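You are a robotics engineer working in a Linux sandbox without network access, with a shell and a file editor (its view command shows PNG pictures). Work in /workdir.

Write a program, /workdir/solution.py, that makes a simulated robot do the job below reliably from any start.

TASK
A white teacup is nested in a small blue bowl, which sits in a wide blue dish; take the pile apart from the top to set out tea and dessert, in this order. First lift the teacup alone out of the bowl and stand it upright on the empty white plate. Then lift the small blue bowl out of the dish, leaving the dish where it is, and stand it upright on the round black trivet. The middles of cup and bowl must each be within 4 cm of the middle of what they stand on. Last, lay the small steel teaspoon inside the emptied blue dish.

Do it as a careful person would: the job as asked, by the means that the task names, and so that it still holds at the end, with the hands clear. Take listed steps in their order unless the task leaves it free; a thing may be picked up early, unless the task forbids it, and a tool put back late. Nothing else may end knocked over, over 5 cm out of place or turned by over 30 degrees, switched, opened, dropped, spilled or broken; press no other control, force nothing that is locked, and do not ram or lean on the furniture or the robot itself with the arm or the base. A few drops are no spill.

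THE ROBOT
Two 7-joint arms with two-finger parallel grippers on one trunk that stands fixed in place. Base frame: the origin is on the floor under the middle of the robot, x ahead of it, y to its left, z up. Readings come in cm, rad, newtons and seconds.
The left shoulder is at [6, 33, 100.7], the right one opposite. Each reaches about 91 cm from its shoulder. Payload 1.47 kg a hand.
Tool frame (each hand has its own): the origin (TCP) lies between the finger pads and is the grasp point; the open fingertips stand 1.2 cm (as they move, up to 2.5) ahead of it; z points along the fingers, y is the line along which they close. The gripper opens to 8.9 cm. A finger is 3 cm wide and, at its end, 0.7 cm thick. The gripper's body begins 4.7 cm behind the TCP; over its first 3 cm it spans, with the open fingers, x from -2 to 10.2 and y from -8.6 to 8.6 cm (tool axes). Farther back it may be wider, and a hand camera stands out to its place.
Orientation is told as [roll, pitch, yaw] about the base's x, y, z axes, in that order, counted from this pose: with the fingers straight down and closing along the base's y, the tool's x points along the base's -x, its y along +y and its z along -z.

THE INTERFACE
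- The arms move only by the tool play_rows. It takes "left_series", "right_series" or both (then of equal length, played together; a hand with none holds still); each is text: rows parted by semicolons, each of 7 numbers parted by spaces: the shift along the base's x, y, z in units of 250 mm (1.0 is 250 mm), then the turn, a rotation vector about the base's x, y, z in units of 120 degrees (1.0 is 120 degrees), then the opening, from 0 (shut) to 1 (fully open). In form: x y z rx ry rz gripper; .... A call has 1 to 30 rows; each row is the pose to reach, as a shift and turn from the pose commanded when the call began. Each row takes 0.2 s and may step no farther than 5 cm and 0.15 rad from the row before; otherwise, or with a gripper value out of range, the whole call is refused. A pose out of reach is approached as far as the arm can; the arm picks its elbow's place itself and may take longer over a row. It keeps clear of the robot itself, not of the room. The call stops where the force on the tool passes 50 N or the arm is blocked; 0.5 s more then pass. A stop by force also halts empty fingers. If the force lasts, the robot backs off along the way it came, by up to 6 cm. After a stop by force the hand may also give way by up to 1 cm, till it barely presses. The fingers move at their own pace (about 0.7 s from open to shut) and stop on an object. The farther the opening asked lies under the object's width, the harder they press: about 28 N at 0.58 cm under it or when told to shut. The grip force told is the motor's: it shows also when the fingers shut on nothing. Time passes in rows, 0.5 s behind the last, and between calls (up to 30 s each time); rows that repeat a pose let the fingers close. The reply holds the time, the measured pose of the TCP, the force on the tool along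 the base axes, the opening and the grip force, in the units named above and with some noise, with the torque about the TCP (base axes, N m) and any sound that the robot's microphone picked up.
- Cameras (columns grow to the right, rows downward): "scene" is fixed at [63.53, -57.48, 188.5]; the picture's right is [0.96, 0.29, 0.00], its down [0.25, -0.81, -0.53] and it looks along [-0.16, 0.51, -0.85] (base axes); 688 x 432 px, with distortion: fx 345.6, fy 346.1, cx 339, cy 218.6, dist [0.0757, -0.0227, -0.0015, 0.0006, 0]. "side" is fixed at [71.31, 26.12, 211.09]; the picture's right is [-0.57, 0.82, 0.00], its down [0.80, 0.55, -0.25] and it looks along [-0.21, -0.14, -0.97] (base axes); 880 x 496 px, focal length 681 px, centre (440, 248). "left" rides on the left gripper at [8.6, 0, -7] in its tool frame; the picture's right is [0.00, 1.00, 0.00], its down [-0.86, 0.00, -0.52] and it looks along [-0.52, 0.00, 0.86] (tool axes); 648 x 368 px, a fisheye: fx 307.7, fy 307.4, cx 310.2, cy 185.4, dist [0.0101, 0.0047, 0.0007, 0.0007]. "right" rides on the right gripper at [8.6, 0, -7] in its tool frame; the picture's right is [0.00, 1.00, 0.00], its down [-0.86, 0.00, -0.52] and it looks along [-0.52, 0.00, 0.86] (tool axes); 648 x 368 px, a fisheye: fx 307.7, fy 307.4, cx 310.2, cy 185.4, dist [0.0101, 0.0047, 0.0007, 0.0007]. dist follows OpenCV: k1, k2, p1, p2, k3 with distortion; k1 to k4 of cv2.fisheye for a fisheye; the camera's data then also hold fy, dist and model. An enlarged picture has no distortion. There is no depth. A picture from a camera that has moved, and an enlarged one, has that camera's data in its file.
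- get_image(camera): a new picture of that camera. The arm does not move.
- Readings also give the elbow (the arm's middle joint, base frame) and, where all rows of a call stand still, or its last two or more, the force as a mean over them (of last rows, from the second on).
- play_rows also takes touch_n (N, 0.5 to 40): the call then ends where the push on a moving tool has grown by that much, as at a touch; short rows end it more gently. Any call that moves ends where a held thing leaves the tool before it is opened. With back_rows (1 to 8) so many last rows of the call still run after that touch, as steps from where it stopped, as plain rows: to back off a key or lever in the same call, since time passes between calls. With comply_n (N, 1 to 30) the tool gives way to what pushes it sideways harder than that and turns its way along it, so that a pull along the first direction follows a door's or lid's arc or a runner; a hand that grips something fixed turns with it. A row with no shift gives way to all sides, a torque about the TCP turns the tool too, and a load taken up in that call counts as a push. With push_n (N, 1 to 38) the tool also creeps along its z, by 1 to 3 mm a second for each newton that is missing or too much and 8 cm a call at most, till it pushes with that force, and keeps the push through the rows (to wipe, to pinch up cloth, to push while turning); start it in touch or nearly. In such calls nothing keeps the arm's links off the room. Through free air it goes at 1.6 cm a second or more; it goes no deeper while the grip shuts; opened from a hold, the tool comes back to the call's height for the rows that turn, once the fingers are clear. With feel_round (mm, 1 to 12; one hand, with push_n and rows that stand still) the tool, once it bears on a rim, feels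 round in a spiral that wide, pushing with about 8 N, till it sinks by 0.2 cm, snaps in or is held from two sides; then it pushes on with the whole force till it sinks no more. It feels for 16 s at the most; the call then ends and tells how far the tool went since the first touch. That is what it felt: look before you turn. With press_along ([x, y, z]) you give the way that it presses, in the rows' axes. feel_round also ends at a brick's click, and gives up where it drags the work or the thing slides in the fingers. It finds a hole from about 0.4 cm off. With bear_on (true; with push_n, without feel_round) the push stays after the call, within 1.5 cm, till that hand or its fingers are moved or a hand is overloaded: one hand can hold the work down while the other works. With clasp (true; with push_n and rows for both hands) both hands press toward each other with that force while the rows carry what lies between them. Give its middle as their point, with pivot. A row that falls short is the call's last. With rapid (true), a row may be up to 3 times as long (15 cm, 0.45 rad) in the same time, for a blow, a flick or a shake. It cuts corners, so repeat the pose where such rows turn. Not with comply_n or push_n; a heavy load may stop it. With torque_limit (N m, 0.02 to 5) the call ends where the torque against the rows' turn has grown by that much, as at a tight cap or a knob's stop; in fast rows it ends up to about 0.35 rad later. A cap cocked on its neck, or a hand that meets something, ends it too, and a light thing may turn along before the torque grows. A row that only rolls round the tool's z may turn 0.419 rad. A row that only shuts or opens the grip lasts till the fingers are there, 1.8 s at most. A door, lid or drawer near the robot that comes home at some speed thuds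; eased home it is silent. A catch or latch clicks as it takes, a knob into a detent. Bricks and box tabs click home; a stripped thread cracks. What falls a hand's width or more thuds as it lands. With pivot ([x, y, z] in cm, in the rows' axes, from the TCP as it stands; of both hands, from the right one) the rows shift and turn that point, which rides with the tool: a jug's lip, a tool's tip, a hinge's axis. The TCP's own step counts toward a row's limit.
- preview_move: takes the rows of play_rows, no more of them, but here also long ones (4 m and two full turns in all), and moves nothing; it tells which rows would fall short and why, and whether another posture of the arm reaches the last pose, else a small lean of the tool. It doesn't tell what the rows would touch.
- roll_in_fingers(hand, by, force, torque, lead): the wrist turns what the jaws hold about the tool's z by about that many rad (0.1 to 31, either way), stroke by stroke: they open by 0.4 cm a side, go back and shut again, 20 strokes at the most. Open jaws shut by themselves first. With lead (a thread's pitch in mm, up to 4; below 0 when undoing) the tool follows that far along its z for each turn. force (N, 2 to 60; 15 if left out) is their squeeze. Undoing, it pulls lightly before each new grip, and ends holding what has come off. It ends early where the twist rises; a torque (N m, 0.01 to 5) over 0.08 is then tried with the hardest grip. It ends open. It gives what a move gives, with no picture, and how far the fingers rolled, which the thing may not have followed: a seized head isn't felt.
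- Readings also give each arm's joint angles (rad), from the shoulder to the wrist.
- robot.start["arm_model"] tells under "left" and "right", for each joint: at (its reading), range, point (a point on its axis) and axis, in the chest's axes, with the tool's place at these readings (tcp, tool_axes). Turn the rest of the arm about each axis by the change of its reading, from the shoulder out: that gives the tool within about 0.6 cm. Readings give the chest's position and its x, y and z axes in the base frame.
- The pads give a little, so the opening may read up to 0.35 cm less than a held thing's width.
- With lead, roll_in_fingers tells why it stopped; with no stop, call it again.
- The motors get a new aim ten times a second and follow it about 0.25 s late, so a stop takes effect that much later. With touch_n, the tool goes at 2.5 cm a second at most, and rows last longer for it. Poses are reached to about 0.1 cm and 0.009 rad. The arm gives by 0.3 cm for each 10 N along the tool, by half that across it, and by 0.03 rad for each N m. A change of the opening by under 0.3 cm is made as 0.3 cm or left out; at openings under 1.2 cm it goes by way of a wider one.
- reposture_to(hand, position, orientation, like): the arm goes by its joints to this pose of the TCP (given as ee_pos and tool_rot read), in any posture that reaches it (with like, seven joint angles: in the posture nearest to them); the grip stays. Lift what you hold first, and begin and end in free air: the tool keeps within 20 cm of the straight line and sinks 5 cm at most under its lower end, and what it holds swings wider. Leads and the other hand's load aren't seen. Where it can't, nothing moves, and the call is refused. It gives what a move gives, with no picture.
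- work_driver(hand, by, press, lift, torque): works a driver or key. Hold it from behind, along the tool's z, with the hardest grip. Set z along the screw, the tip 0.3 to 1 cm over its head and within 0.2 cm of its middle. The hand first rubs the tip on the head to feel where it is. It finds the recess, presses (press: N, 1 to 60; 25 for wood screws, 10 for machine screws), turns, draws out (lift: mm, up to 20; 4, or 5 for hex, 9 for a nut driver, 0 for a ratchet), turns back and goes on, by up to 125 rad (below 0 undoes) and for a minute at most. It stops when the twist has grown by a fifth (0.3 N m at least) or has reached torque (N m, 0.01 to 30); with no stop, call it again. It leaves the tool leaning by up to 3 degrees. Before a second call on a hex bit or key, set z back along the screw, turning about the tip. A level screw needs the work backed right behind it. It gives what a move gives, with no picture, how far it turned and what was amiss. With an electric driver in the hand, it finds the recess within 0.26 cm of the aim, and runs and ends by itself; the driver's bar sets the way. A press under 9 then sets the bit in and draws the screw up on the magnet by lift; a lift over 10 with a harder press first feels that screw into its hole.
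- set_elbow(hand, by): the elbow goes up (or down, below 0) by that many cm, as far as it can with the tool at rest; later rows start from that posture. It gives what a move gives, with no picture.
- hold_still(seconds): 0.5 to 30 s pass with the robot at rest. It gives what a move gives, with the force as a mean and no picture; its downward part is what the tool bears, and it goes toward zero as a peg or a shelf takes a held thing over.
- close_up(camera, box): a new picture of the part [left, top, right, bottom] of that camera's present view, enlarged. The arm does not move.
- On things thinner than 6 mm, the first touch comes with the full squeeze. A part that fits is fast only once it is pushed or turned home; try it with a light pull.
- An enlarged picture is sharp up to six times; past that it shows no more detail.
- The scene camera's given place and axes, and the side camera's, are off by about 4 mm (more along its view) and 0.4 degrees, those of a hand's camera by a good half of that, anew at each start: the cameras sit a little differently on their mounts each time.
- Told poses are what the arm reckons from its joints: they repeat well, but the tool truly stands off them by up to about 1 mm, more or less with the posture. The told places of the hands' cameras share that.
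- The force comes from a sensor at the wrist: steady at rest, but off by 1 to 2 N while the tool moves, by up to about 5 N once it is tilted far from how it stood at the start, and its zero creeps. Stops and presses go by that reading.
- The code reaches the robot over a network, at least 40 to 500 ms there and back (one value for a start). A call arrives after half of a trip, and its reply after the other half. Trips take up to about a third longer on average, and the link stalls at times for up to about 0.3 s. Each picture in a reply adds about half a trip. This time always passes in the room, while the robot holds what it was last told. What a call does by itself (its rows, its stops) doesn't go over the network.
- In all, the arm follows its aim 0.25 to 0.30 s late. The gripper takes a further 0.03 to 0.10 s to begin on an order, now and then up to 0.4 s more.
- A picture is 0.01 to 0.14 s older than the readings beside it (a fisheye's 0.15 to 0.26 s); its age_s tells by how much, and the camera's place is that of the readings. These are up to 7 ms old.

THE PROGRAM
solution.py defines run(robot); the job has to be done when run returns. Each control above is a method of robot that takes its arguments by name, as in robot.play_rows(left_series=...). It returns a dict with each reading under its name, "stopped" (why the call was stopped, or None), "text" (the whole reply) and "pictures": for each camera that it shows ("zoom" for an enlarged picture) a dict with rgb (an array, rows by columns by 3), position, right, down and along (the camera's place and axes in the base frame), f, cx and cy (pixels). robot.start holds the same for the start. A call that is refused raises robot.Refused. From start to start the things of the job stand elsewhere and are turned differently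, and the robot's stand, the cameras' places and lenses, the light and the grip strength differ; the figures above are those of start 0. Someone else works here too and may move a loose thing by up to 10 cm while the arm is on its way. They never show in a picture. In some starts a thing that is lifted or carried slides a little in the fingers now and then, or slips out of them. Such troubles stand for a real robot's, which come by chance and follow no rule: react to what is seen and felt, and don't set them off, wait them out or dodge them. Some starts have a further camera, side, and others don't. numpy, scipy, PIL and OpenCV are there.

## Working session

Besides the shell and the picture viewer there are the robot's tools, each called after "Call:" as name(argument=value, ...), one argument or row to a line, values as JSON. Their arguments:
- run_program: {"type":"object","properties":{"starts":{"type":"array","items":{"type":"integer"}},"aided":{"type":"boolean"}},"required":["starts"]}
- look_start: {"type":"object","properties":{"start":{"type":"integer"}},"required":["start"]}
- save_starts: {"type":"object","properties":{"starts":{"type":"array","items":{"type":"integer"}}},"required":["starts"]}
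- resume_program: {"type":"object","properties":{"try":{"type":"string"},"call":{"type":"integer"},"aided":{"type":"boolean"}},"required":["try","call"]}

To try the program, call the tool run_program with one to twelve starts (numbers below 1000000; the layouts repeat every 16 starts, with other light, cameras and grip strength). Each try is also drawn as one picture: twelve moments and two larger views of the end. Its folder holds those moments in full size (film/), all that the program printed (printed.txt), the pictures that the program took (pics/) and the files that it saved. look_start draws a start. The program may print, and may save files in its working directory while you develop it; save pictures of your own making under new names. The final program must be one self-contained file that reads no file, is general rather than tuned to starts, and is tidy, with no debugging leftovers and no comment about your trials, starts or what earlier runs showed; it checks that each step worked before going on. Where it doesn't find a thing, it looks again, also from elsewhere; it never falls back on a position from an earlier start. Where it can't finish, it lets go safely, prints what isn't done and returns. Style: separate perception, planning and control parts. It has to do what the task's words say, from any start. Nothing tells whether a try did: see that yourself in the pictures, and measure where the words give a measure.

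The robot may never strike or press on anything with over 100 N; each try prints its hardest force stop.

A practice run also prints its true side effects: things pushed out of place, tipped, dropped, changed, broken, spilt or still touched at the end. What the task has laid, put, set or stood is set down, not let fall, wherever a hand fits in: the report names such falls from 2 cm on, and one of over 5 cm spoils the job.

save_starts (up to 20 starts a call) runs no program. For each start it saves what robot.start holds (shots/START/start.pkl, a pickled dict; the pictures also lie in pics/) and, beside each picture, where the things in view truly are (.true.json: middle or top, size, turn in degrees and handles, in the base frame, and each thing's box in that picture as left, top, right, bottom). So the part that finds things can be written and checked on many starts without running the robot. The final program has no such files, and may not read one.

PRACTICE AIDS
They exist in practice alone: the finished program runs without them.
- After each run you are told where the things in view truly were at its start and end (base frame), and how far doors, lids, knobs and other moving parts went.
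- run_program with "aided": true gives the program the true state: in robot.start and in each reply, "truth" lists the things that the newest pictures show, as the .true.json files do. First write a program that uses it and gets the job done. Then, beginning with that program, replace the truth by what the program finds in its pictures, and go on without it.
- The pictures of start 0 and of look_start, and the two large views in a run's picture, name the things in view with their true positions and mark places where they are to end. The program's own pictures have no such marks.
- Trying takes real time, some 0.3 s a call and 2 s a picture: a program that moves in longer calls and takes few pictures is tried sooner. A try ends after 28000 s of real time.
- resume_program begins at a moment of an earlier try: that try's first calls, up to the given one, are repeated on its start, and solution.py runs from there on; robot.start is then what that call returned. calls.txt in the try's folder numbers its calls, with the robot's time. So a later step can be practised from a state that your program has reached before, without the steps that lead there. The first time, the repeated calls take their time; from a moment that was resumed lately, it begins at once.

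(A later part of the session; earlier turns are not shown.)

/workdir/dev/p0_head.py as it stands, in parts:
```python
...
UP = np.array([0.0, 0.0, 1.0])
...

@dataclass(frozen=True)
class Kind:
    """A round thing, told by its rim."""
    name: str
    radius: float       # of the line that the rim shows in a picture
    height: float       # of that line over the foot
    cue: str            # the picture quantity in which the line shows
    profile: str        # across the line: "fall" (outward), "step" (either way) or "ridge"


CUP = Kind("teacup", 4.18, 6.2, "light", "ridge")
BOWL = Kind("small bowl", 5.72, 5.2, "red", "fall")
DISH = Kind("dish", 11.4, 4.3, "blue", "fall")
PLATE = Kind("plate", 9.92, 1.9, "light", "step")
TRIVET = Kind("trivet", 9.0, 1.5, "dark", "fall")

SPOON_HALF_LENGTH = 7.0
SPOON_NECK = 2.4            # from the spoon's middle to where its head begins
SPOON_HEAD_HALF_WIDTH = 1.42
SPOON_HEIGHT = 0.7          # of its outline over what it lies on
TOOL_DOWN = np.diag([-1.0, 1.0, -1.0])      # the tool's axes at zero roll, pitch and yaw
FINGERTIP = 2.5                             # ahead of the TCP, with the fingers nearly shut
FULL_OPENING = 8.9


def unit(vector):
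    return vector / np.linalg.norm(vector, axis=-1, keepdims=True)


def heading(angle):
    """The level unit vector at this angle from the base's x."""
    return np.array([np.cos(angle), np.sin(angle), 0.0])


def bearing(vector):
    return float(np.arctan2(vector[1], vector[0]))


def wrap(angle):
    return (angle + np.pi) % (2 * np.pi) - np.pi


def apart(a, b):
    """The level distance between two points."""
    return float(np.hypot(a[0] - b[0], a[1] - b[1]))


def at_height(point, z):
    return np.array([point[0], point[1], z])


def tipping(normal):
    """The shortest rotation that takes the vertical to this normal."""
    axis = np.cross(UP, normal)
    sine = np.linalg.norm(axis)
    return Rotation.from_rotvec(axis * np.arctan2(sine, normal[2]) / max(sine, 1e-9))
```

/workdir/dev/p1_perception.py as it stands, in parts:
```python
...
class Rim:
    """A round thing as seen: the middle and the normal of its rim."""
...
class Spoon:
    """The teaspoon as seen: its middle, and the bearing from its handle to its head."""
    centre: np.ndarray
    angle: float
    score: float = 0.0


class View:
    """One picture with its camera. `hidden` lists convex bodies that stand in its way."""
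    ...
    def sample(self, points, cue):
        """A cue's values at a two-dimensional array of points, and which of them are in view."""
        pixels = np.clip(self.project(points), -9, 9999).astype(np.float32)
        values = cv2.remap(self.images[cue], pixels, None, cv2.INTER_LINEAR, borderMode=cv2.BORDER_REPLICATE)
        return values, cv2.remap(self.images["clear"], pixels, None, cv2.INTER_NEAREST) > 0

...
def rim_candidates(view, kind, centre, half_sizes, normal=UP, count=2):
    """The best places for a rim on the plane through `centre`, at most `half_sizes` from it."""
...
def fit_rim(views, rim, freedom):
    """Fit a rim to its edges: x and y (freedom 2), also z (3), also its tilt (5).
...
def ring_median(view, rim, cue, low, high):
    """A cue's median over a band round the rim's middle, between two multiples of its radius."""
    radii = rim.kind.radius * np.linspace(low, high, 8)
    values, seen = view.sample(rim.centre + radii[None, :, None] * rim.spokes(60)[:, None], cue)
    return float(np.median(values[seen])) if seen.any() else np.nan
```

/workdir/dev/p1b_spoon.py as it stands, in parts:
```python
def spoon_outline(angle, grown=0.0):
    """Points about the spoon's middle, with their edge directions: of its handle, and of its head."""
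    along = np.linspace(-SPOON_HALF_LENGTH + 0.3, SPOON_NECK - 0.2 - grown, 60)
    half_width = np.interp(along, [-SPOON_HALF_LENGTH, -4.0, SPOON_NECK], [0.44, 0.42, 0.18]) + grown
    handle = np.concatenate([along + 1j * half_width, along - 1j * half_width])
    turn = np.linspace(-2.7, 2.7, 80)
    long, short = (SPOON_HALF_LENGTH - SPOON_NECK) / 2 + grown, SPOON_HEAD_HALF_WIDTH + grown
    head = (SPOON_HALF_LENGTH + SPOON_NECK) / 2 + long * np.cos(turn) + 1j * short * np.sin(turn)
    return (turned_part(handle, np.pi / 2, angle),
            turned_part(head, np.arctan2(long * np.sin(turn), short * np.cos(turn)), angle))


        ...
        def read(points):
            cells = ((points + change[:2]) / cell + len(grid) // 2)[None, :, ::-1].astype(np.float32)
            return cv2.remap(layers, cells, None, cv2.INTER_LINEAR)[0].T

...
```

Call:
run_program(
  starts=[0],
  aided=true,
)

```text
start 0: the program ran to its end; ended at 91 s after 54 calls; force stops 0; side effects: none; picture: runs/009_start0/film.png
truly, at the start (base frame, cm): teacup middle [54.0, 9.9, 95.1], turned -90.0 degrees; side plate middle [53.8, 51.0, 91.0], turned -48.0 degrees; rice bowl middle [54.0, 9.9, 93.3], turned -90.0 degrees; trivet middle [55.0, -18.9, 90.9], turned -27.0 degrees; teaspoon middle [61.7, -38.1, 90.7], turned -44.0 degrees; serving dish middle [54.0, 10.0, 92.2], turned -90.0 degrees
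truly, at the end (base frame, cm): teacup middle [54.5, 45.7, 93.7], turned -88.0 degrees; side plate middle [53.8, 51.0, 91.0], turned -48.0 degrees; rice bowl middle [54.9, 10.5, 93.3], turned -99.0 degrees; trivet middle [55.0, -18.9, 90.9], turned -27.0 degrees; teaspoon middle [61.7, -38.1, 90.7], turned -44.0 degrees; serving dish middle [54.0, 10.0, 92.2], turned -90.0 degrees; left burner knob middle [72.7, -13.0, 91.7], turned to 0.0 degrees (shut 0.0, open 170.0); whole chayote middle [79.0, 27.1, 95.2], turned -150.0 degrees; turner middle [84.0, 8.5, 91.0], turned 0.0 degrees; whole chayote middle [85.0, 39.0, 95.5], turned -65.0 degrees; wooden board middle [83.0, 31.5, 91.1], turned -88.0 degrees; kitchen scale middle [83.0, 60.0, 90.9], turned -89.0 degrees; middle burner knob middle [72.7, -25.0, 91.7], turned to 0.0 degrees (shut 0.0, open 170.0); garlic bulb middle [90.0, 20.0, 94.8], turned -90.0 degrees
truly, parts that move: left burner knob turns from 0 (shut) to 170 (open) degrees: 0 at the start, 0 to 0 on the way, 0 at the end; middle burner knob turns from 0 (shut) to 170 (open) degrees: 0 at the start, 0 to 0 on the way, 0 at the end; kitchen scale tare button slides from 0 (shut) to 2 (open) mm: -0 at the start, -0 to -0 on the way, -0 at the end
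teacup (42, 10, 2.4, 2.0) - short -0.19 pre ([54.0, 9.9, 95.1], -90.0, 1) shut ([54.0, 10.1, 95.2], -88.0, 2) F [-0.2, 0.1, 0.1] w 0.65 up ([54.0, 10.2, 96.7], -88.0, 2) bowl ([54.0, 10.0, 93.3], -90.0, 0)
teacup (42, 12, 2.8, 2.0) - short 0.01 pre ([54.1, 10.0, 95.1], -90.0, 2) shut ([54.3, 10.4, 95.3], -87.0, 3) F [-0.4, 0.5, -0.1] w 0.65 up ([54.3, 10.4, 96.9], -87.0, 3) bowl ([54.1, 10.3, 93.3], -90.0, 0)
teacup (42, 14, 3.2, 2.0) - short -0.03 pre ([54.0, 9.9, 94.8], -91.0, 9) shut ([54.3, 10.3, 95.4], -89.0, 9) F [0.2, 0.5, 0.1] w 0.68 up ([54.3, 10.3, 97.0], -89.0, 9) bowl ([54.6, 10.3, 93.3], -100.0, 0)
teacup (42, 16, 3.6, 2.0) - short -0.01 pre ([53.9, 10.1, 95.2], -89.0, 2) shut ([54.2, 10.5, 95.6], -87.0, 7) F [-0.2, 0.2, 0.2] w 0.65 up ([54.2, 10.4, 97.2], -87.0, 7) bowl ([54.4, 10.3, 93.3], -99.0, 0)
rice bowl (20, 17, 2.4, 2.4) - short -0.03 pre ([54.4, 10.3, 93.3], -99.0, 0) shut ([54.5, 10.3, 93.3], -99.0, 0) F [0.2, 0.0, -0.4] w 1.03 up ([54.4, 10.3, 94.7], -99.0, 1) bowl 
rice bowl (20, 20, 2.8, 2.4) - short 0.01 pre ([54.5, 10.3, 93.3], -99.0, 0) shut ([54.8, 10.4, 93.4], -99.0, 1) F [0.2, 0.2, -0.2] w 1.03 up ([54.7, 10.4, 95.0], -99.0, 1) bowl 
rice bowl (20, 23, 3.2, 2.4) - short -0.05 pre ([54.7, 10.4, 93.3], -99.0, 0) shut ([55.0, 10.5, 93.4], -99.0, 1) F [0.2, 0.3, -0.4] w 1.12 up ([54.9, 10.5, 95.0], -99.0, 1) bowl
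```

```bash
cd /workdir; python3 - <<'E'
s=open('dev/p0_head.py').read()
a=s.index('@dataclass(frozen=True)\nclass Kind'); b=s.index('SPOON_HALF_LENGTH')
s=s[:a]+'''@dataclass(frozen=True)
class Kind:
    """A round thing, told by its rim."""
    name: str
    radius: float       # of the line that the rim shows in a picture
    height: float       # of that line over the foot
    cue: str            # the picture quantity in which the line shows
    profile: str        # across the line: "fall" (outward), "step" (either way) or "ridge"
    section: tuple      # of its upper side: (distance from the middle, height over the foot)


CUP = Kind("teacup", 4.18, 6.2, "light", "ridge", ((0, 6.3), (7.0, 6.3)))
BOWL = Kind("small bowl", 5.72, 5.2, "red", "fall", ((0, 0.9), (2.5, 1.0), (4.6, 2.8), (5.5, 5.3), (5.9, 5.3)))
DISH = Kind("dish", 11.4, 4.3, "blue", "fall", ((0, 0.6), (4.6, 0.6), (7.8, 3.8), (11.5, 4.5)))
PLATE = Kind("plate", 9.92, 1.9, "light", "step", ((0, 0.6), (6.0, 0.6), (10.0, 2.0)))
TRIVET = Kind("trivet", 9.0, 1.5, "dark", "fall", ((0, 1.8), (9.0, 1.8)))

'''+s[b:]
s=s.replace("FULL_OPENING = 8.9\n","FULL_OPENING = 8.9\nHAND_CAMERA = np.array([8.6, 0.0, -7.0])    # in the tool frame\nHANDS = (\"left\", \"right\")\n")
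s+='''def turning(angle):
    return Rotation.from_rotvec(angle * UP)


'''
open('dev/p0_head.py','w').write(s)
s=open('dev/p1_perception.py').read()
s=s.replace('''    """The teaspoon as seen: its middle, and the bearing from its handle to its head."""
    centre: np.ndarray
    angle: float
    score: float = 0.0
''','''    """The teaspoon as seen: its middle, and the bearing and slope from its handle to its head."""
    centre: np.ndarray
    angle: float
    score: float = 0.0
    slope: float = 0.0

    @property
    def normal(self):
        return np.cos(self.slope) * UP - np.sin(self.slope) * heading(self.angle)

    @property
    def foot(self):
        return self.centre - SPOON_HEIGHT * self.normal
''')
s+='''def has_right_colour(view, rim):
    blue, light = (ring_median(view, rim, cue, 0.82, 0.95) - ring_median(view, rim, cue, 1.1, 1.3)
                   for cue in ("blue", "light"))
    if rim.kind is DISH:
        return blue > 0.3
    if rim.kind is PLATE:
        return blue < 0.2 and light > -0.2
    if rim.kind is TRIVET:
        return blue < 0.25 and light < -0.25
    return ring_median(view, rim, "blue", 0.2, 0.9) < 0.3


def find_rim(views, kind, centre, half_sizes, foot_heights, freedom):
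    """The best standing rim of this kind round `centre` in any of the views, or None."""
    found = []
    for view in views:
        for z in foot_heights:
            for candidate in rim_candidates(view, kind, at_height(centre, z + kind.height), half_sizes, count=4):
                if candidate.score > 0.3 and has_right_colour(view, candidate):
                    rim = fit_rim([view], candidate, freedom)
                    if rim.score > 0.45 and abs(rim.foot[2] - z) < 0.05 * np.linalg.norm(rim.centre - view.position):
                        found.append(rim)
    return max(found, key=lambda rim: rim.score, default=None)


def find_handle(view, cup):
    """The bearing of the cup's handle: a light bar that stands out from under the rim."""
    count = 120
    spokes = cup.spokes(count)
    sideways = np.cross(cup.normal, spokes)
    radii, depths = np.linspace(5.0, 6.4, 8), np.linspace(0.7, 1.3, 8)
    middle = cup.centre + radii[None, :, None] * spokes[:, None] - depths[None, :, None] * cup.normal
    (left, seen_left), (on, _), (right, seen_right) = (view.sample(middle + side * sideways[:, None], "red")
                                                       for side in (-0.85, 0.0, 0.85))
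    contrast = np.tanh(8 * np.minimum(on - left, on - right)) * (seen_left & seen_right)
    contrast = contrast.mean(1)
    return 2 * np.pi / count * int(np.argmax(np.roll(contrast, 1) + contrast + np.roll(contrast, -1)))


'''
open('dev/p1_perception.py','w').write(s)
E
cat > dev/p2_planning.py <<'E'
# =============================================================================
# Planning
# =============================================================================

CARRY_CLEARANCE = 1.6       # under a carried thing
TRAVEL_HEIGHT = 15.0        # of an empty hand over the counter


@dataclass(frozen=True)
class Pose:
    """A pose of the tool: the TCP, the direction from the fingers to the wrist, and the turn about that."""
    position: np.ndarray
    back: np.ndarray
    yaw: float

    @staticmethod
    def of(position, rotation):
        back = rotation.apply(UP)
        return Pose(np.asarray(position, float), back, float((tipping(back).inv() * rotation).as_rotvec()[2]))

    @staticmethod
    def leaning(toward, lean, camera_bearing):
        """At the origin, the fingers pointing down and by `lean` toward a bearing."""
        return Pose(np.zeros(3), np.cos(lean) * UP - np.sin(lean) * heading(toward), wrap(camera_bearing + np.pi))

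    @property
    def rotation(self):
        return tipping(self.back) * turning(self.yaw)

    def points(self, in_tool_frame):
        return self.position + np.asarray(in_tool_frame, float) @ (self.rotation.as_matrix() @ TOOL_DOWN).T

    def shifted(self, shift):
        return replace(self, position=self.position + shift)

    def backed_off(self, distance):
        return self.shifted(distance * self.back)

    def raised_to(self, z):
        return self.shifted(max(z - self.position[2], 0.0) * UP)


def box_corners(xs, ys, zs):
    return np.array(np.meshgrid(xs, ys, zs)).reshape(3, -1).T


def fingertip_points(opening):
    inner, outer = opening / 2, opening / 2 + 0.7
    return box_corners((-1.5, 0, 1.5), (-outer, -inner, inner, outer), (FINGERTIP,))


GRIPPER_BODY = np.vstack([box_corners((-1.6, 1.6), (-3.5, 0, 3.5), (-1.0,)),
                          box_corners((-2, 2), (-7, -3.5, 0, 3.5, 7), (-4.7,)),
                          box_corners((6, 10.2), (-2.5, 2.5), (-5.0,)),
                          box_corners((-6, 4), (-5, 0, 5), (-11.0, -20.0))])


class Counter:
    """What is known of the counter: its height, and the round things on it."""

    def __init__(self, height):
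        self.height = height
        self.rims = {}

    def note(self, rim):
        self.rims[rim.kind] = rim

    def top(self, points, margin=0.0, without=None):
        """The height of whatever stands at these points, or within `margin` of them."""
        top = np.full(np.shape(points)[:-1], self.height)
        for kind, rim in self.rims.items():
            if kind is not without:
                radii, heights = np.transpose(kind.section)
                distance = np.linalg.norm((points - (rim.centre + rim.foot) / 2)[..., :2], axis=-1)
                base = rim.centre[2] - kind.height + kind.radius * np.sin(rim.tilt)
                over = base + np.interp(distance + margin, radii, heights)
                top = np.where(distance < radii[-1] + margin, np.maximum(top, over), top)
        return top

    def clearance(self, points, margin=0.0, without=None):
        return float(np.min(points[:, 2] - self.top(points, margin, without)))

    def overhang(self, points):
        """How far points stand out past the plate, where the counter may end at a wall."""
        if PLATE not in self.rims:
            return 0.0
        plate = self.rims[PLATE].centre
        return float(np.max(np.sign(plate[1]) * (points[:, 1] - plate[1]))) - PLATE.radius


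class Reach:
    """Which poses suit one arm, from its model."""

    def __init__(self, model, chest):
        joints = np.array(model["point"], float)
        fingers = np.array(model["tool_axes"][2], float)
        wrist_to_tcp = np.array(model["tcp"]) - joints[5]
        self.shoulder = np.asarray(chest, float) + joints[1]
        self.span = np.linalg.norm(joints[3] - joints[1]) + np.linalg.norm(joints[5] - joints[3])
        self.hand_length = wrist_to_tcp @ fingers
        self.wrist_offset = np.linalg.norm(wrist_to_tcp - self.hand_length * fingers)
        self.roll_sense = -np.sign(np.dot(model["axis"][6], fingers))

    def outward(self, point):
        return bearing(point - self.shoulder)

    def spare(self, pose):
        """By how much the arm could stretch farther."""
        flange = pose.position + self.hand_length * pose.back - self.shoulder
        along = flange @ pose.back
        return self.span - np.hypot(along, np.linalg.norm(flange - along * pose.back) - self.wrist_offset)

    def strain(self, pose):
        """Zero for an easy pose. It grows as the arm stretches and as the last joint nears its end."""
        spare, roll = self.spare(pose), abs(wrap(pose.yaw + np.pi - self.outward(pose.position)))
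        if spare < 0.8 or roll > 2.7:
            return np.inf
        return 0.3 * max(4.0 - spare, 0.0) + 2.0 * max(roll - 2.0, 0.0)

    def unwound(self, start, last_joint, poses):
        """The poses, each with its yaw counted the way round that keeps the last joint in its range."""
        result = []
        for pose in poses:
            swing = wrap(self.outward(pose.position) - self.outward(start.position))
            neutral = start.yaw + swing - self.roll_sense * last_joint
            result.append(replace(pose, yaw=neutral + wrap(pose.yaw - neutral)))
        return result

    def rest(self, counter):
        side = np.sign(self.shoulder[1])
        return Pose(at_height(self.shoulder + [28.0, 0.0, 0.0], counter.height + 28.0), UP, side * np.pi / 2)


@dataclass(frozen=True)
class Pinch:
    """How a wall is pinched: one finger inside, one outside, leaning as the wall does."""
    radius: float
    depth: float
    lean: float
    opening: float


PINCHES = {CUP: Pinch(4.25, 2.8, np.radians(10), 2.1), BOWL: Pinch(5.8, 2.7, np.radians(19), 2.4)}
SPOON_OPENING = 2.6
HANDLE_BERTH = np.radians(43)       # kept between the cup's handle and the pinch


@dataclass(frozen=True)
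class Grip:
    """A way to hold a thing: the tool's pose from the thing's foot while it stands level."""
    local: Pose
    opening: float
    depth: float        # how far the fingers go in past the thing's top
    cost: float = 0.0

    def pose(self, foot, turn=0.0, normal=UP):
        rotation = tipping(normal) * turning(turn)
        return Pose.of(foot + rotation.apply(self.local.position), rotation * self.local.rotation)


@dataclass(frozen=True)
class Plan:
    hand: str
    grip: Grip
    turn: float         # about the vertical, between taking the thing and setting it down
    cost: float


def rim_grips(kind, handle=None):
    """Pinches all round a rim, except at the handle, with the camera to either side."""
    pinch = PINCHES[kind]
    if handle is None:
        places = np.linspace(0, 2 * np.pi, 24, endpoint=False)
    else:
        places = handle + np.linspace(HANDLE_BERTH, 2 * np.pi - HANDLE_BERTH, 19)
    for place in places:
        for side in (-1, 1):
            pose = Pose.leaning(place + np.pi, pinch.lean, place + side * np.pi / 2)
            pose = pose.shifted(pinch.radius * heading(place) + kind.height * UP)
            yield Grip(pose.backed_off(FINGERTIP - pinch.depth), pinch.opening, pinch.depth)


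def spoon_grips(spoon):
    """Grips across the spoon's middle. A hand that leans along the spoon reaches farther."""
    for toward in (spoon.angle, spoon.angle + np.pi):
        for lean in np.radians((0, 10, 18, 26, 34, 42)):
            pose = Pose.leaning(toward, lean, toward)
            lowest = pose.points([-1.3, 0, FINGERTIP])[2]
            middle = pose.points([-1.5 * np.sin(lean), 0, FINGERTIP - SPOON_HEIGHT])
            yield Grip(pose.shifted(-at_height(middle, lowest - 0.2)), SPOON_OPENING, 1.5, cost=1.5 * lean)


def pose_cost(reach, counter, pose, opening, without=None):
    """What speaks against a pose: strain, and the gripper's nearness to other things."""
    strain = reach.strain(pose.raised_to(counter.height + 13.0))
    if np.isinf(strain):
        return strain
    body = pose.points(GRIPPER_BODY)
    return (strain
            + 1.0 * max(0.1 - counter.clearance(pose.points(fingertip_points(opening)), 0.3, without), 0.0)
            + 3.0 * max(0.8 - counter.clearance(body, 1.0, without), 0.0)
            + 2.0 * max(counter.overhang(body) + 1.0, 0.0))


def plan_transfer(reaches, counter, thing, kind, grips, goal):
    """Ways to take a thing and stand its foot at `goal`, the best first."""
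    plans = []
    for grip in grips:
        taking = grip.pose(thing.foot, normal=thing.normal)
        for hand, reach in reaches.items():
            cost = grip.cost + pose_cost(reach, counter, taking, grip.opening, kind) + 3.0 * (1 - taking.back[2])
            if np.isfinite(cost):
                rest, turn = best_turn(reach, counter, grip, kind, goal)
                plans.append(Plan(hand, grip, turn, cost + rest))
    return sorted((plan for plan in plans if np.isfinite(plan.cost)), key=lambda plan: plan.cost)


def best_turn(reach, counter, grip, kind, goal, present=0.0):
    """The cost and the turn of the best way to hold a thing at `goal`."""
    return min((pose_cost(reach, counter, grip.pose(goal, present + change), grip.opening, kind) + 0.2 * abs(change),
                present + change) for change in np.radians(np.arange(-160, 161, 20)))


def carry_path(counter, grip, kind, start, goal, turns):
    """Poses that carry a thing, level and low, from over `start` to over `goal`."""
    count = int(apart(start, goal) / 2) + 2
    feet = np.linspace(start, goal, count)
    radius = SPOON_HALF_LENGTH if kind is None else kind.radius
    needed = np.maximum(counter.top(feet, radius + 1.5, kind), counter.height + 2.0) + CARRY_CLEARANCE
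    along = np.linspace(0, apart(start, goal), count)
    feet[:, 2] = np.max(needed[None, :] - 0.7 * np.abs(along[:, None] - along[None, :]), axis=1)
    return [grip.pose(foot, turn) for foot, turn in zip(feet, np.linspace(*turns, count))]


def travel_path(counter, start, goal):
    """Poses that take an empty hand to `goal`, over everything on the counter."""
    if apart(start.position, goal.position) < 2.5 and abs(wrap(goal.yaw - start.yaw)) < 0.3:
        return [goal]
    height = counter.height + TRAVEL_HEIGHT
    return [start.raised_to(height), goal.raised_to(height), goal]


def viewpoints(reach, counter, point, distance, yaw):
    """Poses from which the hand's camera sees a point past the fingers, the best first; `yaw` is preferred."""
    sight = np.array([-np.sin(0.33), 0.0, np.cos(0.33)])
    outward, options = reach.outward(point), []
    for lean in np.radians((0, 12, 24, 36)):
        for side in np.radians(np.arange(-120, 121, 20)):
            pose = Pose.leaning(outward, lean, outward + side)
            pose = pose.shifted(point - pose.points(HAND_CAMERA + distance * sight))
            pose = pose.raised_to(counter.height + TRAVEL_HEIGHT)
            cost = pose_cost(reach, counter, pose, FULL_OPENING) + lean + 0.3 * abs(wrap(pose.yaw - yaw))
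            if np.isfinite(cost):
                options.append((cost, pose))
    return [pose for _, pose in sorted(options, key=lambda option: option[0])]


E
cat > dev/p3_control.py <<'E'
# =============================================================================
# Control
# =============================================================================

class Setback(Exception):
    """A move or a look did not come off."""


class Arm:
    """Moves one arm through poses and tells what it feels."""

    MAX_ROWS = 30
    TURN_PER_ROW = 0.135

    def __init__(self, robot, hand):
        self.robot, self.hand, self.reading = robot, hand, robot.start
        self.reach = Reach(robot.start["arm_model"][hand], robot.start["chest position"])
        self.opening = min(self.width, FULL_OPENING)

    @property
    def pose(self):
        return Pose.of(self.reading[f"{self.hand}_ee_pos"],
                       Rotation.from_euler("xyz", self.reading[f"{self.hand}_tool_rot"]))

    @property
    def width(self):
        return self.reading[f"{self.hand}_grip_width"]

    @property
    def holding(self):
        return self.opening == 0.0 and self.width > 0.12

    def _steps(self, poses, shift_per_row, turn_per_row):
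        """The way through the poses in rows, with a soft start and a soft end."""
        start = self.pose
        way = [start] + self.reach.unwound(start, self.reading[f"{self.hand}_joint angles"][6], poses)
        values = np.array([[*pose.position, *pose.back, pose.yaw] for pose in way])
        changes = np.diff(values, axis=0)
        lengths = np.maximum(np.linalg.norm(changes[:, :3], axis=1) / shift_per_row,
                             (1.3 * np.linalg.norm(changes[:, 3:6], axis=1) + np.abs(changes[:, 6])) / turn_per_row)
        marks = np.concatenate([[0.0], np.cumsum(lengths + 1e-6)])
        done = np.cumsum([0.4] + [1.0] * int(np.ceil(max(marks[-1] - 0.8, 0.0))) + [0.4])
        rows = np.transpose([np.interp(done / done[-1] * marks[-1], marks, column) for column in values.T])
        return [Pose(row[:3], unit(row[3:6]), row[6]) for row in rows]

    def _series(self, steps):
        start = self.pose
        rows = [[*(step.position - start.position) / 25.0,
                 *(step.rotation * start.rotation.inv()).as_rotvec() / np.radians(120),
                 self.opening / FULL_OPENING] for step in steps]
        return {f"{self.hand}_series": "; ".join(" ".join(f"{value:.5f}" for value in row) for row in rows)}

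    def _play(self, steps, **options):
        """Play rows, in as many calls as it takes. Tells whether the robot stopped them."""
        while steps:
            yaw, count = steps[0].yaw, 1
            while count < min(len(steps), self.MAX_ROWS) and abs(steps[count].yaw - yaw) < 2.6:
                count += 1
            self.reading = self.robot.play_rows(**self._series(steps[:count]), **options)
            if self.reading["stopped"]:
                return True
            aim, reached = steps[count - 1], self.pose
            if (np.linalg.norm(aim.position - reached.position) > 0.8
                    or (aim.rotation * reached.rotation.inv()).magnitude() > 0.06):
                raise Setback(f"the {self.hand} arm fell short of a pose")
            steps = steps[count - 1:] if count < len(steps) else []
        return False

    def can_follow(self, poses):
        steps = self._steps(poses, 12.0, 0.8)
        steps = steps[::-1][::len(steps) // self.MAX_ROWS + 1][::-1]
        try:
            return "fall short" not in self.robot.preview_move(**self._series(steps))["text"]
        except self.robot.Refused:
            return False

    def move(self, poses, pace=4.0, opening=None):
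        """Go through free air, `pace` cm a row, and come to rest."""
        held = self.holding
        self.opening = self.opening if opening is None else opening
        steps = self._steps(poses, pace, self.TURN_PER_ROW)
        stopped = self._play(steps + steps[-1:])
        if held and not self.holding:
            raise Setback("it slipped out of the fingers")
        if stopped:
            raise Setback(self.reading["stopped"])

    def feel_toward(self, pose, force):
        """Go slowly toward a pose, and tell whether a touch ended that. A touch counts once it repeats."""
        held, touched_at = self.holding, None
        for _ in range(6):
            stopped = self._play(self._steps([pose], 0.4, 0.05), touch_n=force)
            if not stopped or (held and not self.holding):
                return False
            if touched_at is not None and np.linalg.norm(self.pose.position - touched_at) < 0.25:
                break
            touched_at, force = self.pose.position, force + 0.5
        return True

    def set_fingers(self, opening):
        self.opening = opening
        self.reading = self.robot.play_rows(**self._series([self.pose] * 3))

    def view(self, also_hidden=()):
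        """A new picture from this hand's camera, with the fingers left out."""
        half = self.width / 2
        tip = FINGERTIP - 1.2 * (self.width / FULL_OPENING) ** 3
        fingers = [self.pose.points(box_corners((-1.6, 1.6), (side * (half - 0.1), side * (half + thick)), span))
                   for side in (-1, 1) for thick, span in ((1.1, (tip - 5, tip + 0.2)), (3.0, (tip - 6.5, tip - 3.6)))]
        return View(self.robot.get_image(camera=self.hand)["pictures"][self.hand], [*fingers, *also_hidden])


class RoomCameras:
    """The cameras that are fixed in the room."""

    def __init__(self, robot):
        self.robot = robot
        self.names = ["scene"] + [name for name in ("side",) if name in robot.start["pictures"]]

    def views(self):
        return [View(self.robot.get_image(camera=name)["pictures"][name]) for name in self.names]


E
cat > dev/p4_job.py <<'E'
# =============================================================================
# The job
# =============================================================================

WORKSPACE_MIDDLE = np.array([60.0, 0.0, 0.0])
WORKSPACE_HALF_SIZES = (24.0, 78.0)
WORKTOP_HEIGHTS = (82.0, 90.0, 98.0)        # where the search for the counter begins
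FOOT_HEIGHTS = (0.3, 1.1, 1.9)              # over the counter, of a cup or bowl that stands on something
ATTEMPTS = 7


class Job:
    def __init__(self, robot):
        self.robot = robot
        self.arms = {hand: Arm(robot, hand) for hand in HANDS}
        self.room = RoomCameras(robot)
        self.counter = Counter(WORKTOP_HEIGHTS[1])
        self.last_seen = {}         # by kind; the spoon's is None
        self.resting = set()

    # ---- moving an empty hand ----

    def rest(self, hand):
        if hand not in self.resting:
            arm = self.arms[hand]
            arm.move(travel_path(self.counter, arm.pose, arm.reach.rest(self.counter)))
            self.resting.add(hand)

    def employ(self, hand):
        """The arm, once the other one is out of its way."""
        self.rest(HANDS[1 - HANDS.index(hand)])
        self.resting.discard(hand)
        return self.arms[hand]

    def look_at(self, point, hand, distance=24.0, turn=0.0):
        """A close view of a point, by this hand if it can; `turn` asks for one from another side."""
        for candidate in sorted(HANDS, key=lambda name: name != hand):
            arm = self.arms[candidate]
            for pose in viewpoints(arm.reach, self.counter, point, distance, arm.pose.yaw + turn)[:8]:
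                path = travel_path(self.counter, arm.pose, pose)
                if self.employ(candidate).can_follow(path):
                    arm.move(path, opening=FULL_OPENING)
                    return arm.view()
        raise Setback("no hand can look at the place")

    # ---- finding things ----

    def sweep(self, start):
        """Places all along the counter, the nearest to `start` first."""
        x = self.counter.rims[DISH].centre[0] if DISH in self.counter.rims else WORKSPACE_MIDDLE[0]
        places = [np.array([x, y, self.counter.height + 4]) for y in np.linspace(-54, 42, 5)]
        return sorted(places, key=lambda place: apart(place, start))

    def survey(self):
        """Find the dish, and by it the counter's height; then the plate and the trivet."""
        views = self.room.views()
        dish = find_rim(views, DISH, WORKSPACE_MIDDLE, WORKSPACE_HALF_SIZES, WORKTOP_HEIGHTS, 3)
        if dish:
            self.counter.height = dish.foot[2]
            self.counter.note(dish)
        for kind in (DISH, PLATE, TRIVET):
            self.find_stand(kind, views)
        dish = self.counter.rims[DISH]
        view = self.look_at(dish.centre, "left", 30.0)
        dish = find_rim([view], DISH, dish.centre, (12, 12), self.counter.height + np.array([-1.5, 0, 1.5]), 3) or dish
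        self.counter.height = dish.foot[2]
        self.counter.note(dish)
        for kind in (PLATE, TRIVET):
            self.update_stand(kind, views)
        self.last_seen[CUP] = self.last_seen[BOWL] = dish.centre

    def update_stand(self, kind, views, within=13.0):
        """Look for the dish, plate or trivet round its last place. Tells whether it was seen."""
        rim = find_rim(views, kind, self.counter.rims[kind].centre, (within, within), [self.counter.height], 2)
        if rim:
            self.counter.note(rim)
        return rim is not None

    def find_stand(self, kind, views):
        """Look for the dish, plate or trivet everywhere: in these views, then with the hands."""
        places = iter(self.sweep(WORKSPACE_MIDDLE))
        while not (rim := find_rim(views, kind, WORKSPACE_MIDDLE, WORKSPACE_HALF_SIZES, [self.counter.height], 2)):
            if (place := next(places, None)) is None:
                raise Setback(f"the {kind.name} is nowhere to be seen")
            views = [self.look_at(place, nearer_hand(place), 34.0)]
        self.counter.note(rim)

    def vessel_in(self, views, kind, place, half_sizes):
        rim = find_rim(views, kind, place, half_sizes, self.counter.height + np.array(FOOT_HEIGHTS), 5)
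        if rim and rim.tilt < np.radians(7):
            rim = fit_rim(views[:1], replace(rim, normal=UP), 3)
        return rim

    def find_vessel(self, kind, hand):
        """The cup or the bowl from close by, with the view that shows it."""
        for place in [self.last_seen[kind]] + self.sweep(self.last_seen[kind]):
            place = at_height(place, self.counter.height + kind.height)
            view = self.look_at(place, hand)
            rim = self.vessel_in([view], kind, place, (14, 14))
            if rim:
                self.counter.note(rim)
                self.last_seen[kind] = rim.centre
                return rim, view
        raise Setback(f"the {kind.name} is nowhere to be seen")

    def find_spoon(self):
        raise NotImplementedError

    # ---- taking and setting down ----

    def goal_on(self, stand):
        """Where the foot of a thing is to end on the plate or the trivet, or in the dish."""
        rim = self.counter.rims[stand]
        return at_height(rim.centre, self.counter.height + (2.3 if stand is DISH else stand.section[0][1]))

    def choose(self, thing, kind, grips, stand):
        """The best plan that the robot's own preview agrees with."""
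        goal = self.goal_on(stand)
        reaches = {hand: arm.reach for hand, arm in self.arms.items()}
        for plan in plan_transfer(reaches, self.counter, thing, kind, grips, goal)[:15]:
            arm = self.employ(plan.hand)
            taking = plan.grip.pose(thing.foot, normal=thing.normal)
            if arm.can_follow([*travel_path(self.counter, arm.pose, taking),
                               *carry_path(self.counter, plan.grip, kind, thing.foot, goal, (0.0, plan.turn)),
                               plan.grip.pose(goal, plan.turn)]):
                return plan
        raise Setback("no arm reaches both it and its place")

    def take_vessel(self, plan, rim):
        """Pinch the wall, after a last look from just over the rim. Gives the rim as it was taken."""
        arm, grip = self.employ(plan.hand), plan.grip
        for _ in range(3):
            ready = grip.pose(rim.foot, normal=rim.normal).backed_off(grip.depth + 2.0)
            arm.move(travel_path(self.counter, arm.pose, ready), opening=grip.opening)
            before, rim = rim, self.vessel_in([arm.view()], rim.kind, rim.centre, (3, 3))
            if rim is None:
                raise Setback("it is no longer under the hand")
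            if np.linalg.norm(rim.centre - before.centre) < 0.8:
                break
        taking = grip.pose(rim.foot, normal=rim.normal)
        arm.move([taking.backed_off(grip.depth + 1.0)], pace=1.0)
        if arm.feel_toward(taking, 3.0):
            if np.linalg.norm(arm.pose.position - taking.position) > grip.depth - 1.5:
                arm.move([ready], pace=1.5)
                raise Setback("a finger met the rim")
            arm.move([arm.pose.backed_off(0.2)])
        self.grasp(arm, grip, widest=1.7)
        return rim

    def take_spoon(self, plan, spoon):
        """Feel for what the spoon lies on, and shut the fingers just over that."""
        arm, grip = self.employ(plan.hand), plan.grip
        taking = grip.pose(spoon.foot, normal=spoon.normal)
        arm.move(travel_path(self.counter, arm.pose, taking.shifted(2.5 * UP)), pace=3.0, opening=grip.opening)
        if arm.feel_toward(taking.shifted(-1.2 * UP), 2.0):
            arm.move([arm.pose.shifted(0.2 * UP)])
        self.grasp(arm, grip, widest=1.5)

    def grasp(self, arm, grip, widest):
        arm.set_fingers(0.0)
        if not arm.holding or arm.width > widest:
            self.let_go(arm, grip)
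            raise Setback("the fingers did not get hold of it")

    def let_go(self, arm, grip):
        arm.set_fingers(grip.opening)
        arm.move([arm.pose.backed_off(grip.depth + 2.5)], pace=1.5)

    def deliver(self, plan, kind, start, stand):
        """Carry the held thing to its stand, follow that if it has moved, and set the thing down by touch."""
        arm, grip = self.arms[plan.hand], plan.grip
        turns = (0.0, plan.turn)
        self.counter.rims.pop(kind, None)
        try:
            for _ in range(5):
                goal = self.goal_on(stand)
                path = carry_path(self.counter, grip, kind, start, goal, turns)
                arm.move([arm.pose.raised_to(path[0].position[2])] + path, pace=2.5)
                if self.stand_stays(arm, grip, kind, stand, goal, 1.2):
                    arm.feel_toward(grip.pose(at_height(goal, self.counter.height - 1.0), turns[1]), 1.5)
                    if not arm.holding or self.stand_stays(arm, grip, kind, stand, goal, 2.0):
                        break
                start = goal
                turns = turns[1], best_turn(arm.reach, self.counter, grip, kind, self.goal_on(stand), turns[1])[1]
            else:
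                raise Setback(f"the {stand.name} does not stay in its place")
            self.last_seen[kind] = held_foot(arm.pose, grip)
            self.let_go(arm, grip)
        except (Setback, self.robot.Refused):
            self.last_seen[kind] = held_foot(arm.pose, grip)
            if arm.holding:
                arm.feel_toward(arm.pose.shifted((self.counter.height - arm.pose.position[2]) * UP), 1.5)
            self.let_go(arm, grip)
            raise

    def stand_stays(self, arm, grip, kind, stand, goal, tolerance):
        """Look at the stand past the held thing, and tell whether its middle is still at `goal`."""
        hidden = []
        if kind is not None:
            rim = Rim(kind, held_foot(arm.pose, grip) + kind.height * UP)
            hidden = [np.vstack([rim.foot + share * kind.radius * rim.spokes(16) + level * kind.height * UP
                                 for share, level in ((0.55, 0.0), (0.92, 0.4), (1.05, 1.0))])]
        if not self.update_stand(stand, [arm.view(hidden)]):
            self.update_stand(stand, self.room.views())
            tolerance += 1.5
        return apart(self.counter.rims[stand].centre, goal) < tolerance

    # ---- the steps; each tells whether it found its work done ----

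    def vessel_step(self, kind, stand, tolerance):
        rim, view = self.find_vessel(kind, nearer_hand(self.counter.rims[stand].centre))
        if apart(rim.centre, self.counter.rims[stand].centre) > 12 or not self.update_stand(stand, [view]):
            self.update_stand(stand, self.room.views())
        if apart(rim.centre, self.counter.rims[stand].centre) < tolerance and rim.tilt < np.radians(10):
            return True
        if kind is CUP and (bowl := find_rim([view], BOWL, self.last_seen[BOWL], (5, 5), [self.counter.height + 0.6], 2)):
            self.counter.note(bowl)
        plan = self.choose(rim, kind, list(rim_grips(kind, find_handle(view, rim) if kind is CUP else None)), stand)
        rim = self.take_vessel(plan, rim)
        self.deliver(plan, kind, rim.foot, stand)
        return False

    def spoon_step(self, tolerance):
        spoon = self.find_spoon()
        if apart(spoon.centre, self.counter.rims[DISH].centre) < tolerance:
            return True
        plan = self.choose(spoon, None, list(spoon_grips(spoon)), DISH)
        self.take_spoon(plan, spoon)
        self.deliver(plan, None, spoon.foot, DISH)
        return False

    def see_through(self, name, step):
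        """Repeat a step till it finds its work done."""
        for _ in range(ATTEMPTS):
            try:
                if step():
                    return True
            except (Setback, self.robot.Refused) as setback:
                print(f"{name}: {setback}")
        return False

    def perform(self):
        steps = [("find the crockery", lambda: self.survey() or True),
                 ("stand the teacup on the plate", lambda: self.vessel_step(CUP, PLATE, 2.4)),
                 ("stand the small bowl on the trivet", lambda: self.vessel_step(BOWL, TRIVET, 3.0)),
                 ("lay the teaspoon in the dish", lambda: self.spoon_step(3.5))]
        for index, (name, step) in enumerate(steps):
            if not self.see_through(name, step):
                print("Not done: " + "; ".join(name for name, _ in steps[index:]))
                break
            print(f"Done: {name}")
        for hand in HANDS:
            self.rest(hand)


def nearer_hand(point):
    return "left" if point[1] > 0 else "right"


def held_foot(pose, grip):
    """Where the foot of a thing is while the tool holds it at this pose."""
    return pose.position - (pose.rotation * grip.local.rotation.inv()).apply(grip.local.position)


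def run(robot):
    Job(robot).perform()
E
cat > dev/harness.py <<'E'


# ---------------- development harness ----------------
import builtins, time as _time
def LOG(*a):
    with open('log.txt','a') as f: builtins.print(*a,file=f)
def print(*a):
    LOG('PRINT',*a)
    if not str(a[0]).startswith('Done'): builtins.print(*a)
TRUE={}
TN={CUP:'teacup',BOWL:'rice bowl',DISH:'serving dish',PLATE:'side plate',TRIVET:'trivet',None:'teaspoon'}
def r1(v,n=1): return [round(float(x),n) for x in np.ravel(v)]
class Spy:
    def __init__(s,r): s._r=r; s.start=r.start; s.Refused=r.Refused; s.n=0; s.upd(r.start)
    def upd(s,o):
        for t in o.get('truth',[]):
            if t['name'] in TN.values():
                old=TRUE.get(t['name'])
                if old is None or np.abs(np.array(old['centre'])-t['centre']).max()>0.15 or abs(old['tilt']-t['tilt'])>1: LOG('       TRUE',t['name'],t['centre'],'yaw',t['yaw'],'tilt',t['tilt'],t['foot_top_z'])
                TRUE[t['name']]=t
    def __getattr__(s,name):
        def f(**k):
            s.n+=1
            o=getattr(s._r,name)(**k)
            if name=='play_rows':
                h='left' if 'left_series' in k else 'right'
                st=o['stopped'] or ''
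                st='TOUCH' if 'changed by as much' in st else st
                LOG(s.n,h[0],'t',o['time_s'],r1(o[h+'_ee_pos']),r1(np.degrees(o[h+'_tool_rot']),0),'F',o[h+'_contact_force'],'w',o[h+'_grip_width'],'elb',r1(o[h+'_elbow'],0),'j7',o[h+'_joint angles'][6],st,*[l for l in o['text'].split('\n') if not l.startswith(('left','right','chest','time_s','stopped'))])
            elif name=='preview_move':
                if 'every row' not in o['text']: LOG(s.n,'preview',o['text'])
            else: LOG(s.n,name,k)
            s.upd(o); return o
        return f
def true_foot(kind):
    t=TRUE.get(TN[kind])
    if t is None: return None
    c=np.array(t['centre'],float); c[2]=t['foot_top_z'][0]
    if kind is CUP: c=c-1.3*heading(np.radians(t['yaw']))+[0,0,0.05]
    return c
_find_rim=find_rim
def find_rim(views,kind,centre,half,fh,freedom):
    t0=_time.process_time(); r=_find_rim(views,kind,centre,half,fh,freedom); tf=true_foot(kind)
    cam='hand' if views[0].picture.get('model')=='fisheye' else 'room'
    if r is None: LOG('   SEE',cam,kind.name,'NONE')
    else: LOG('   SEE',cam,kind.name,'dof',freedom,r1(r.foot),'score %.2f tilt %.0f'%(r.score,np.degrees(r.tilt)),'dist %.0f'%np.linalg.norm(r.centre-views[0].position),'err',None if tf is None else r1(r.foot-tf,2),'cpu %.1f'%(_time.process_time()-t0))
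    return r
_find_handle=find_handle
def find_handle(v,c):
    h=_find_handle(v,c); LOG('   HANDLE %.0f'%np.degrees(wrap(h)),'true',TRUE.get('teacup',{}).get('yaw')); return h
_choose=Job.choose
def choose(self,thing,*a):
    t0=_time.process_time(); p=_choose(self,thing,*a); l=p.grip.local
    LOG('   PLAN',p.hand,'at',r1(l.position),'lean %.0f yaw %.0f turn %.0f cost %.2f'%(np.degrees(np.arccos(l.back[2])),np.degrees(l.yaw),np.degrees(p.turn),p.cost),'cpu %.1f'%(_time.process_time()-t0)); return p
Job.choose=choose
_run=run
def run(robot): _run(Spy(robot))
E
cat > dev/h_spoon.py <<'E'
def find_spoon(self):
    self.room.views()
    c=np.array(TRUE['teaspoon']['centre']); self.look_at(c+np.random.uniform(-1.5,1.5,3)*[1,1,0],'right')
    t=TRUE['teaspoon']; LOG('SPOONPIC',self.robot.n,t['centre'],t['yaw'])
    return Spoon(np.array(t['centre']),np.radians(t['yaw']))
Job.find_spoon=find_spoon
E
cat > build.sh <<'E'
#!/bin/bash
cd /workdir/dev; cat p0_head.py p1_perception.py p1b_spoon.py p2_planning.py p3_control.py p4_job.py "$@" > ../solution.py; cd ..; python3 -c "import solution"
E
chmod +x build.sh; ./build.sh harness.py h_spoon.py
```

```text
(no output)
```

Call:
run_program(
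  starts=[11,1],
  aided=true,
)

```text
start 11: the program ran to its end; ended at 124 s after 96 calls; force stops 0; side effects: none; picture: runs/010_start11/film.png
truly, at the start (base frame, cm): teacup middle [64.0, 9.9, 95.1], turned -90.0 degrees; side plate middle [63.5, 45.7, 91.0], turned 153.0 degrees; rice bowl middle [64.0, 9.9, 93.3], turned -90.0 degrees; trivet middle [62.4, -17.3, 90.9], turned -93.0 degrees; teaspoon middle [56.7, -49.0, 90.7], turned 28.0 degrees; serving dish middle [64.0, 10.0, 92.2], turned -90.0 degrees
truly, at the end (base frame, cm): teacup middle [63.3, 44.1, 93.7], turned -89.0 degrees; side plate middle [63.5, 45.7, 91.0], turned 153.0 degrees; rice bowl middle [62.9, -16.8, 94.5], turned -93.0 degrees; trivet middle [62.4, -17.3, 90.9], turned -93.0 degrees; teaspoon middle [64.1, 9.7, 93.1], turned 27.0 degrees; serving dish middle [64.0, 10.0, 92.2], turned -90.0 degrees
truly, parts that move: left burner knob turns from 0 (shut) to 170 (open) degrees: 0 at the start, 0 to 0 on the way, 0 at the end; middle burner knob turns from 0 (shut) to 170 (open) degrees: 0 at the start, 0 to 0 on the way, 0 at the end; kitchen scale tare button slides from 0 (shut) to 2 (open) mm: -0 at the start, -0 to -0 on the way, -0 at the end; right burner knob turns from 0 (shut) to 170 (open) degrees: 0 at the start, 0 to 0 on the way, 0 at the end
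stand the teacup on the plate: a finger met the rim

start 1: the program ran to its end; ended at 115 s after 76 calls; force stops 0; side effects: none; picture: runs/010_start1/film.png
truly, at the start (base frame, cm): teacup middle [64.0, 14.9, 95.1], turned -90.0 degrees; side plate middle [64.2, 59.6, 91.0], turned -30.0 degrees; rice bowl middle [64.0, 14.9, 93.3], turned -90.0 degrees; trivet middle [60.7, -9.3, 90.9], turned -81.0 degrees; teaspoon middle [68.1, -43.7, 90.7], turned -121.0 degrees; serving dish middle [64.0, 15.0, 92.2], turned -90.0 degrees
truly, at the end (base frame, cm): teacup middle [64.7, 57.7, 93.7], turned -91.0 degrees; side plate middle [64.2, 59.6, 91.0], turned -30.0 degrees; rice bowl middle [61.2, -9.5, 94.5], turned -91.0 degrees; trivet middle [60.7, -9.3, 90.9], turned -81.0 degrees; teaspoon middle [65.5, 15.6, 92.8], turned -144.0 degrees; serving dish middle [64.0, 15.0, 92.2], turned -90.0 degrees
truly, parts that move: left burner knob turns from 0 (shut) to 170 (open) degrees: 0 at the start, 0 to 0 on the way, 0 at the end; middle burner knob turns from 0 (shut) to 170 (open) degrees: 0 at the start, 0 to 0 on the way, 0 at the end; kitchen scale tare button slides from 0 (shut) to 2 (open) mm: -0 at the start, -0 to -0 on the way, -0 at the end; right burner knob turns from 0 (shut) to 170 (open) degrees: 0 at the start, 0 to 0 on the way, 0 at the end
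```

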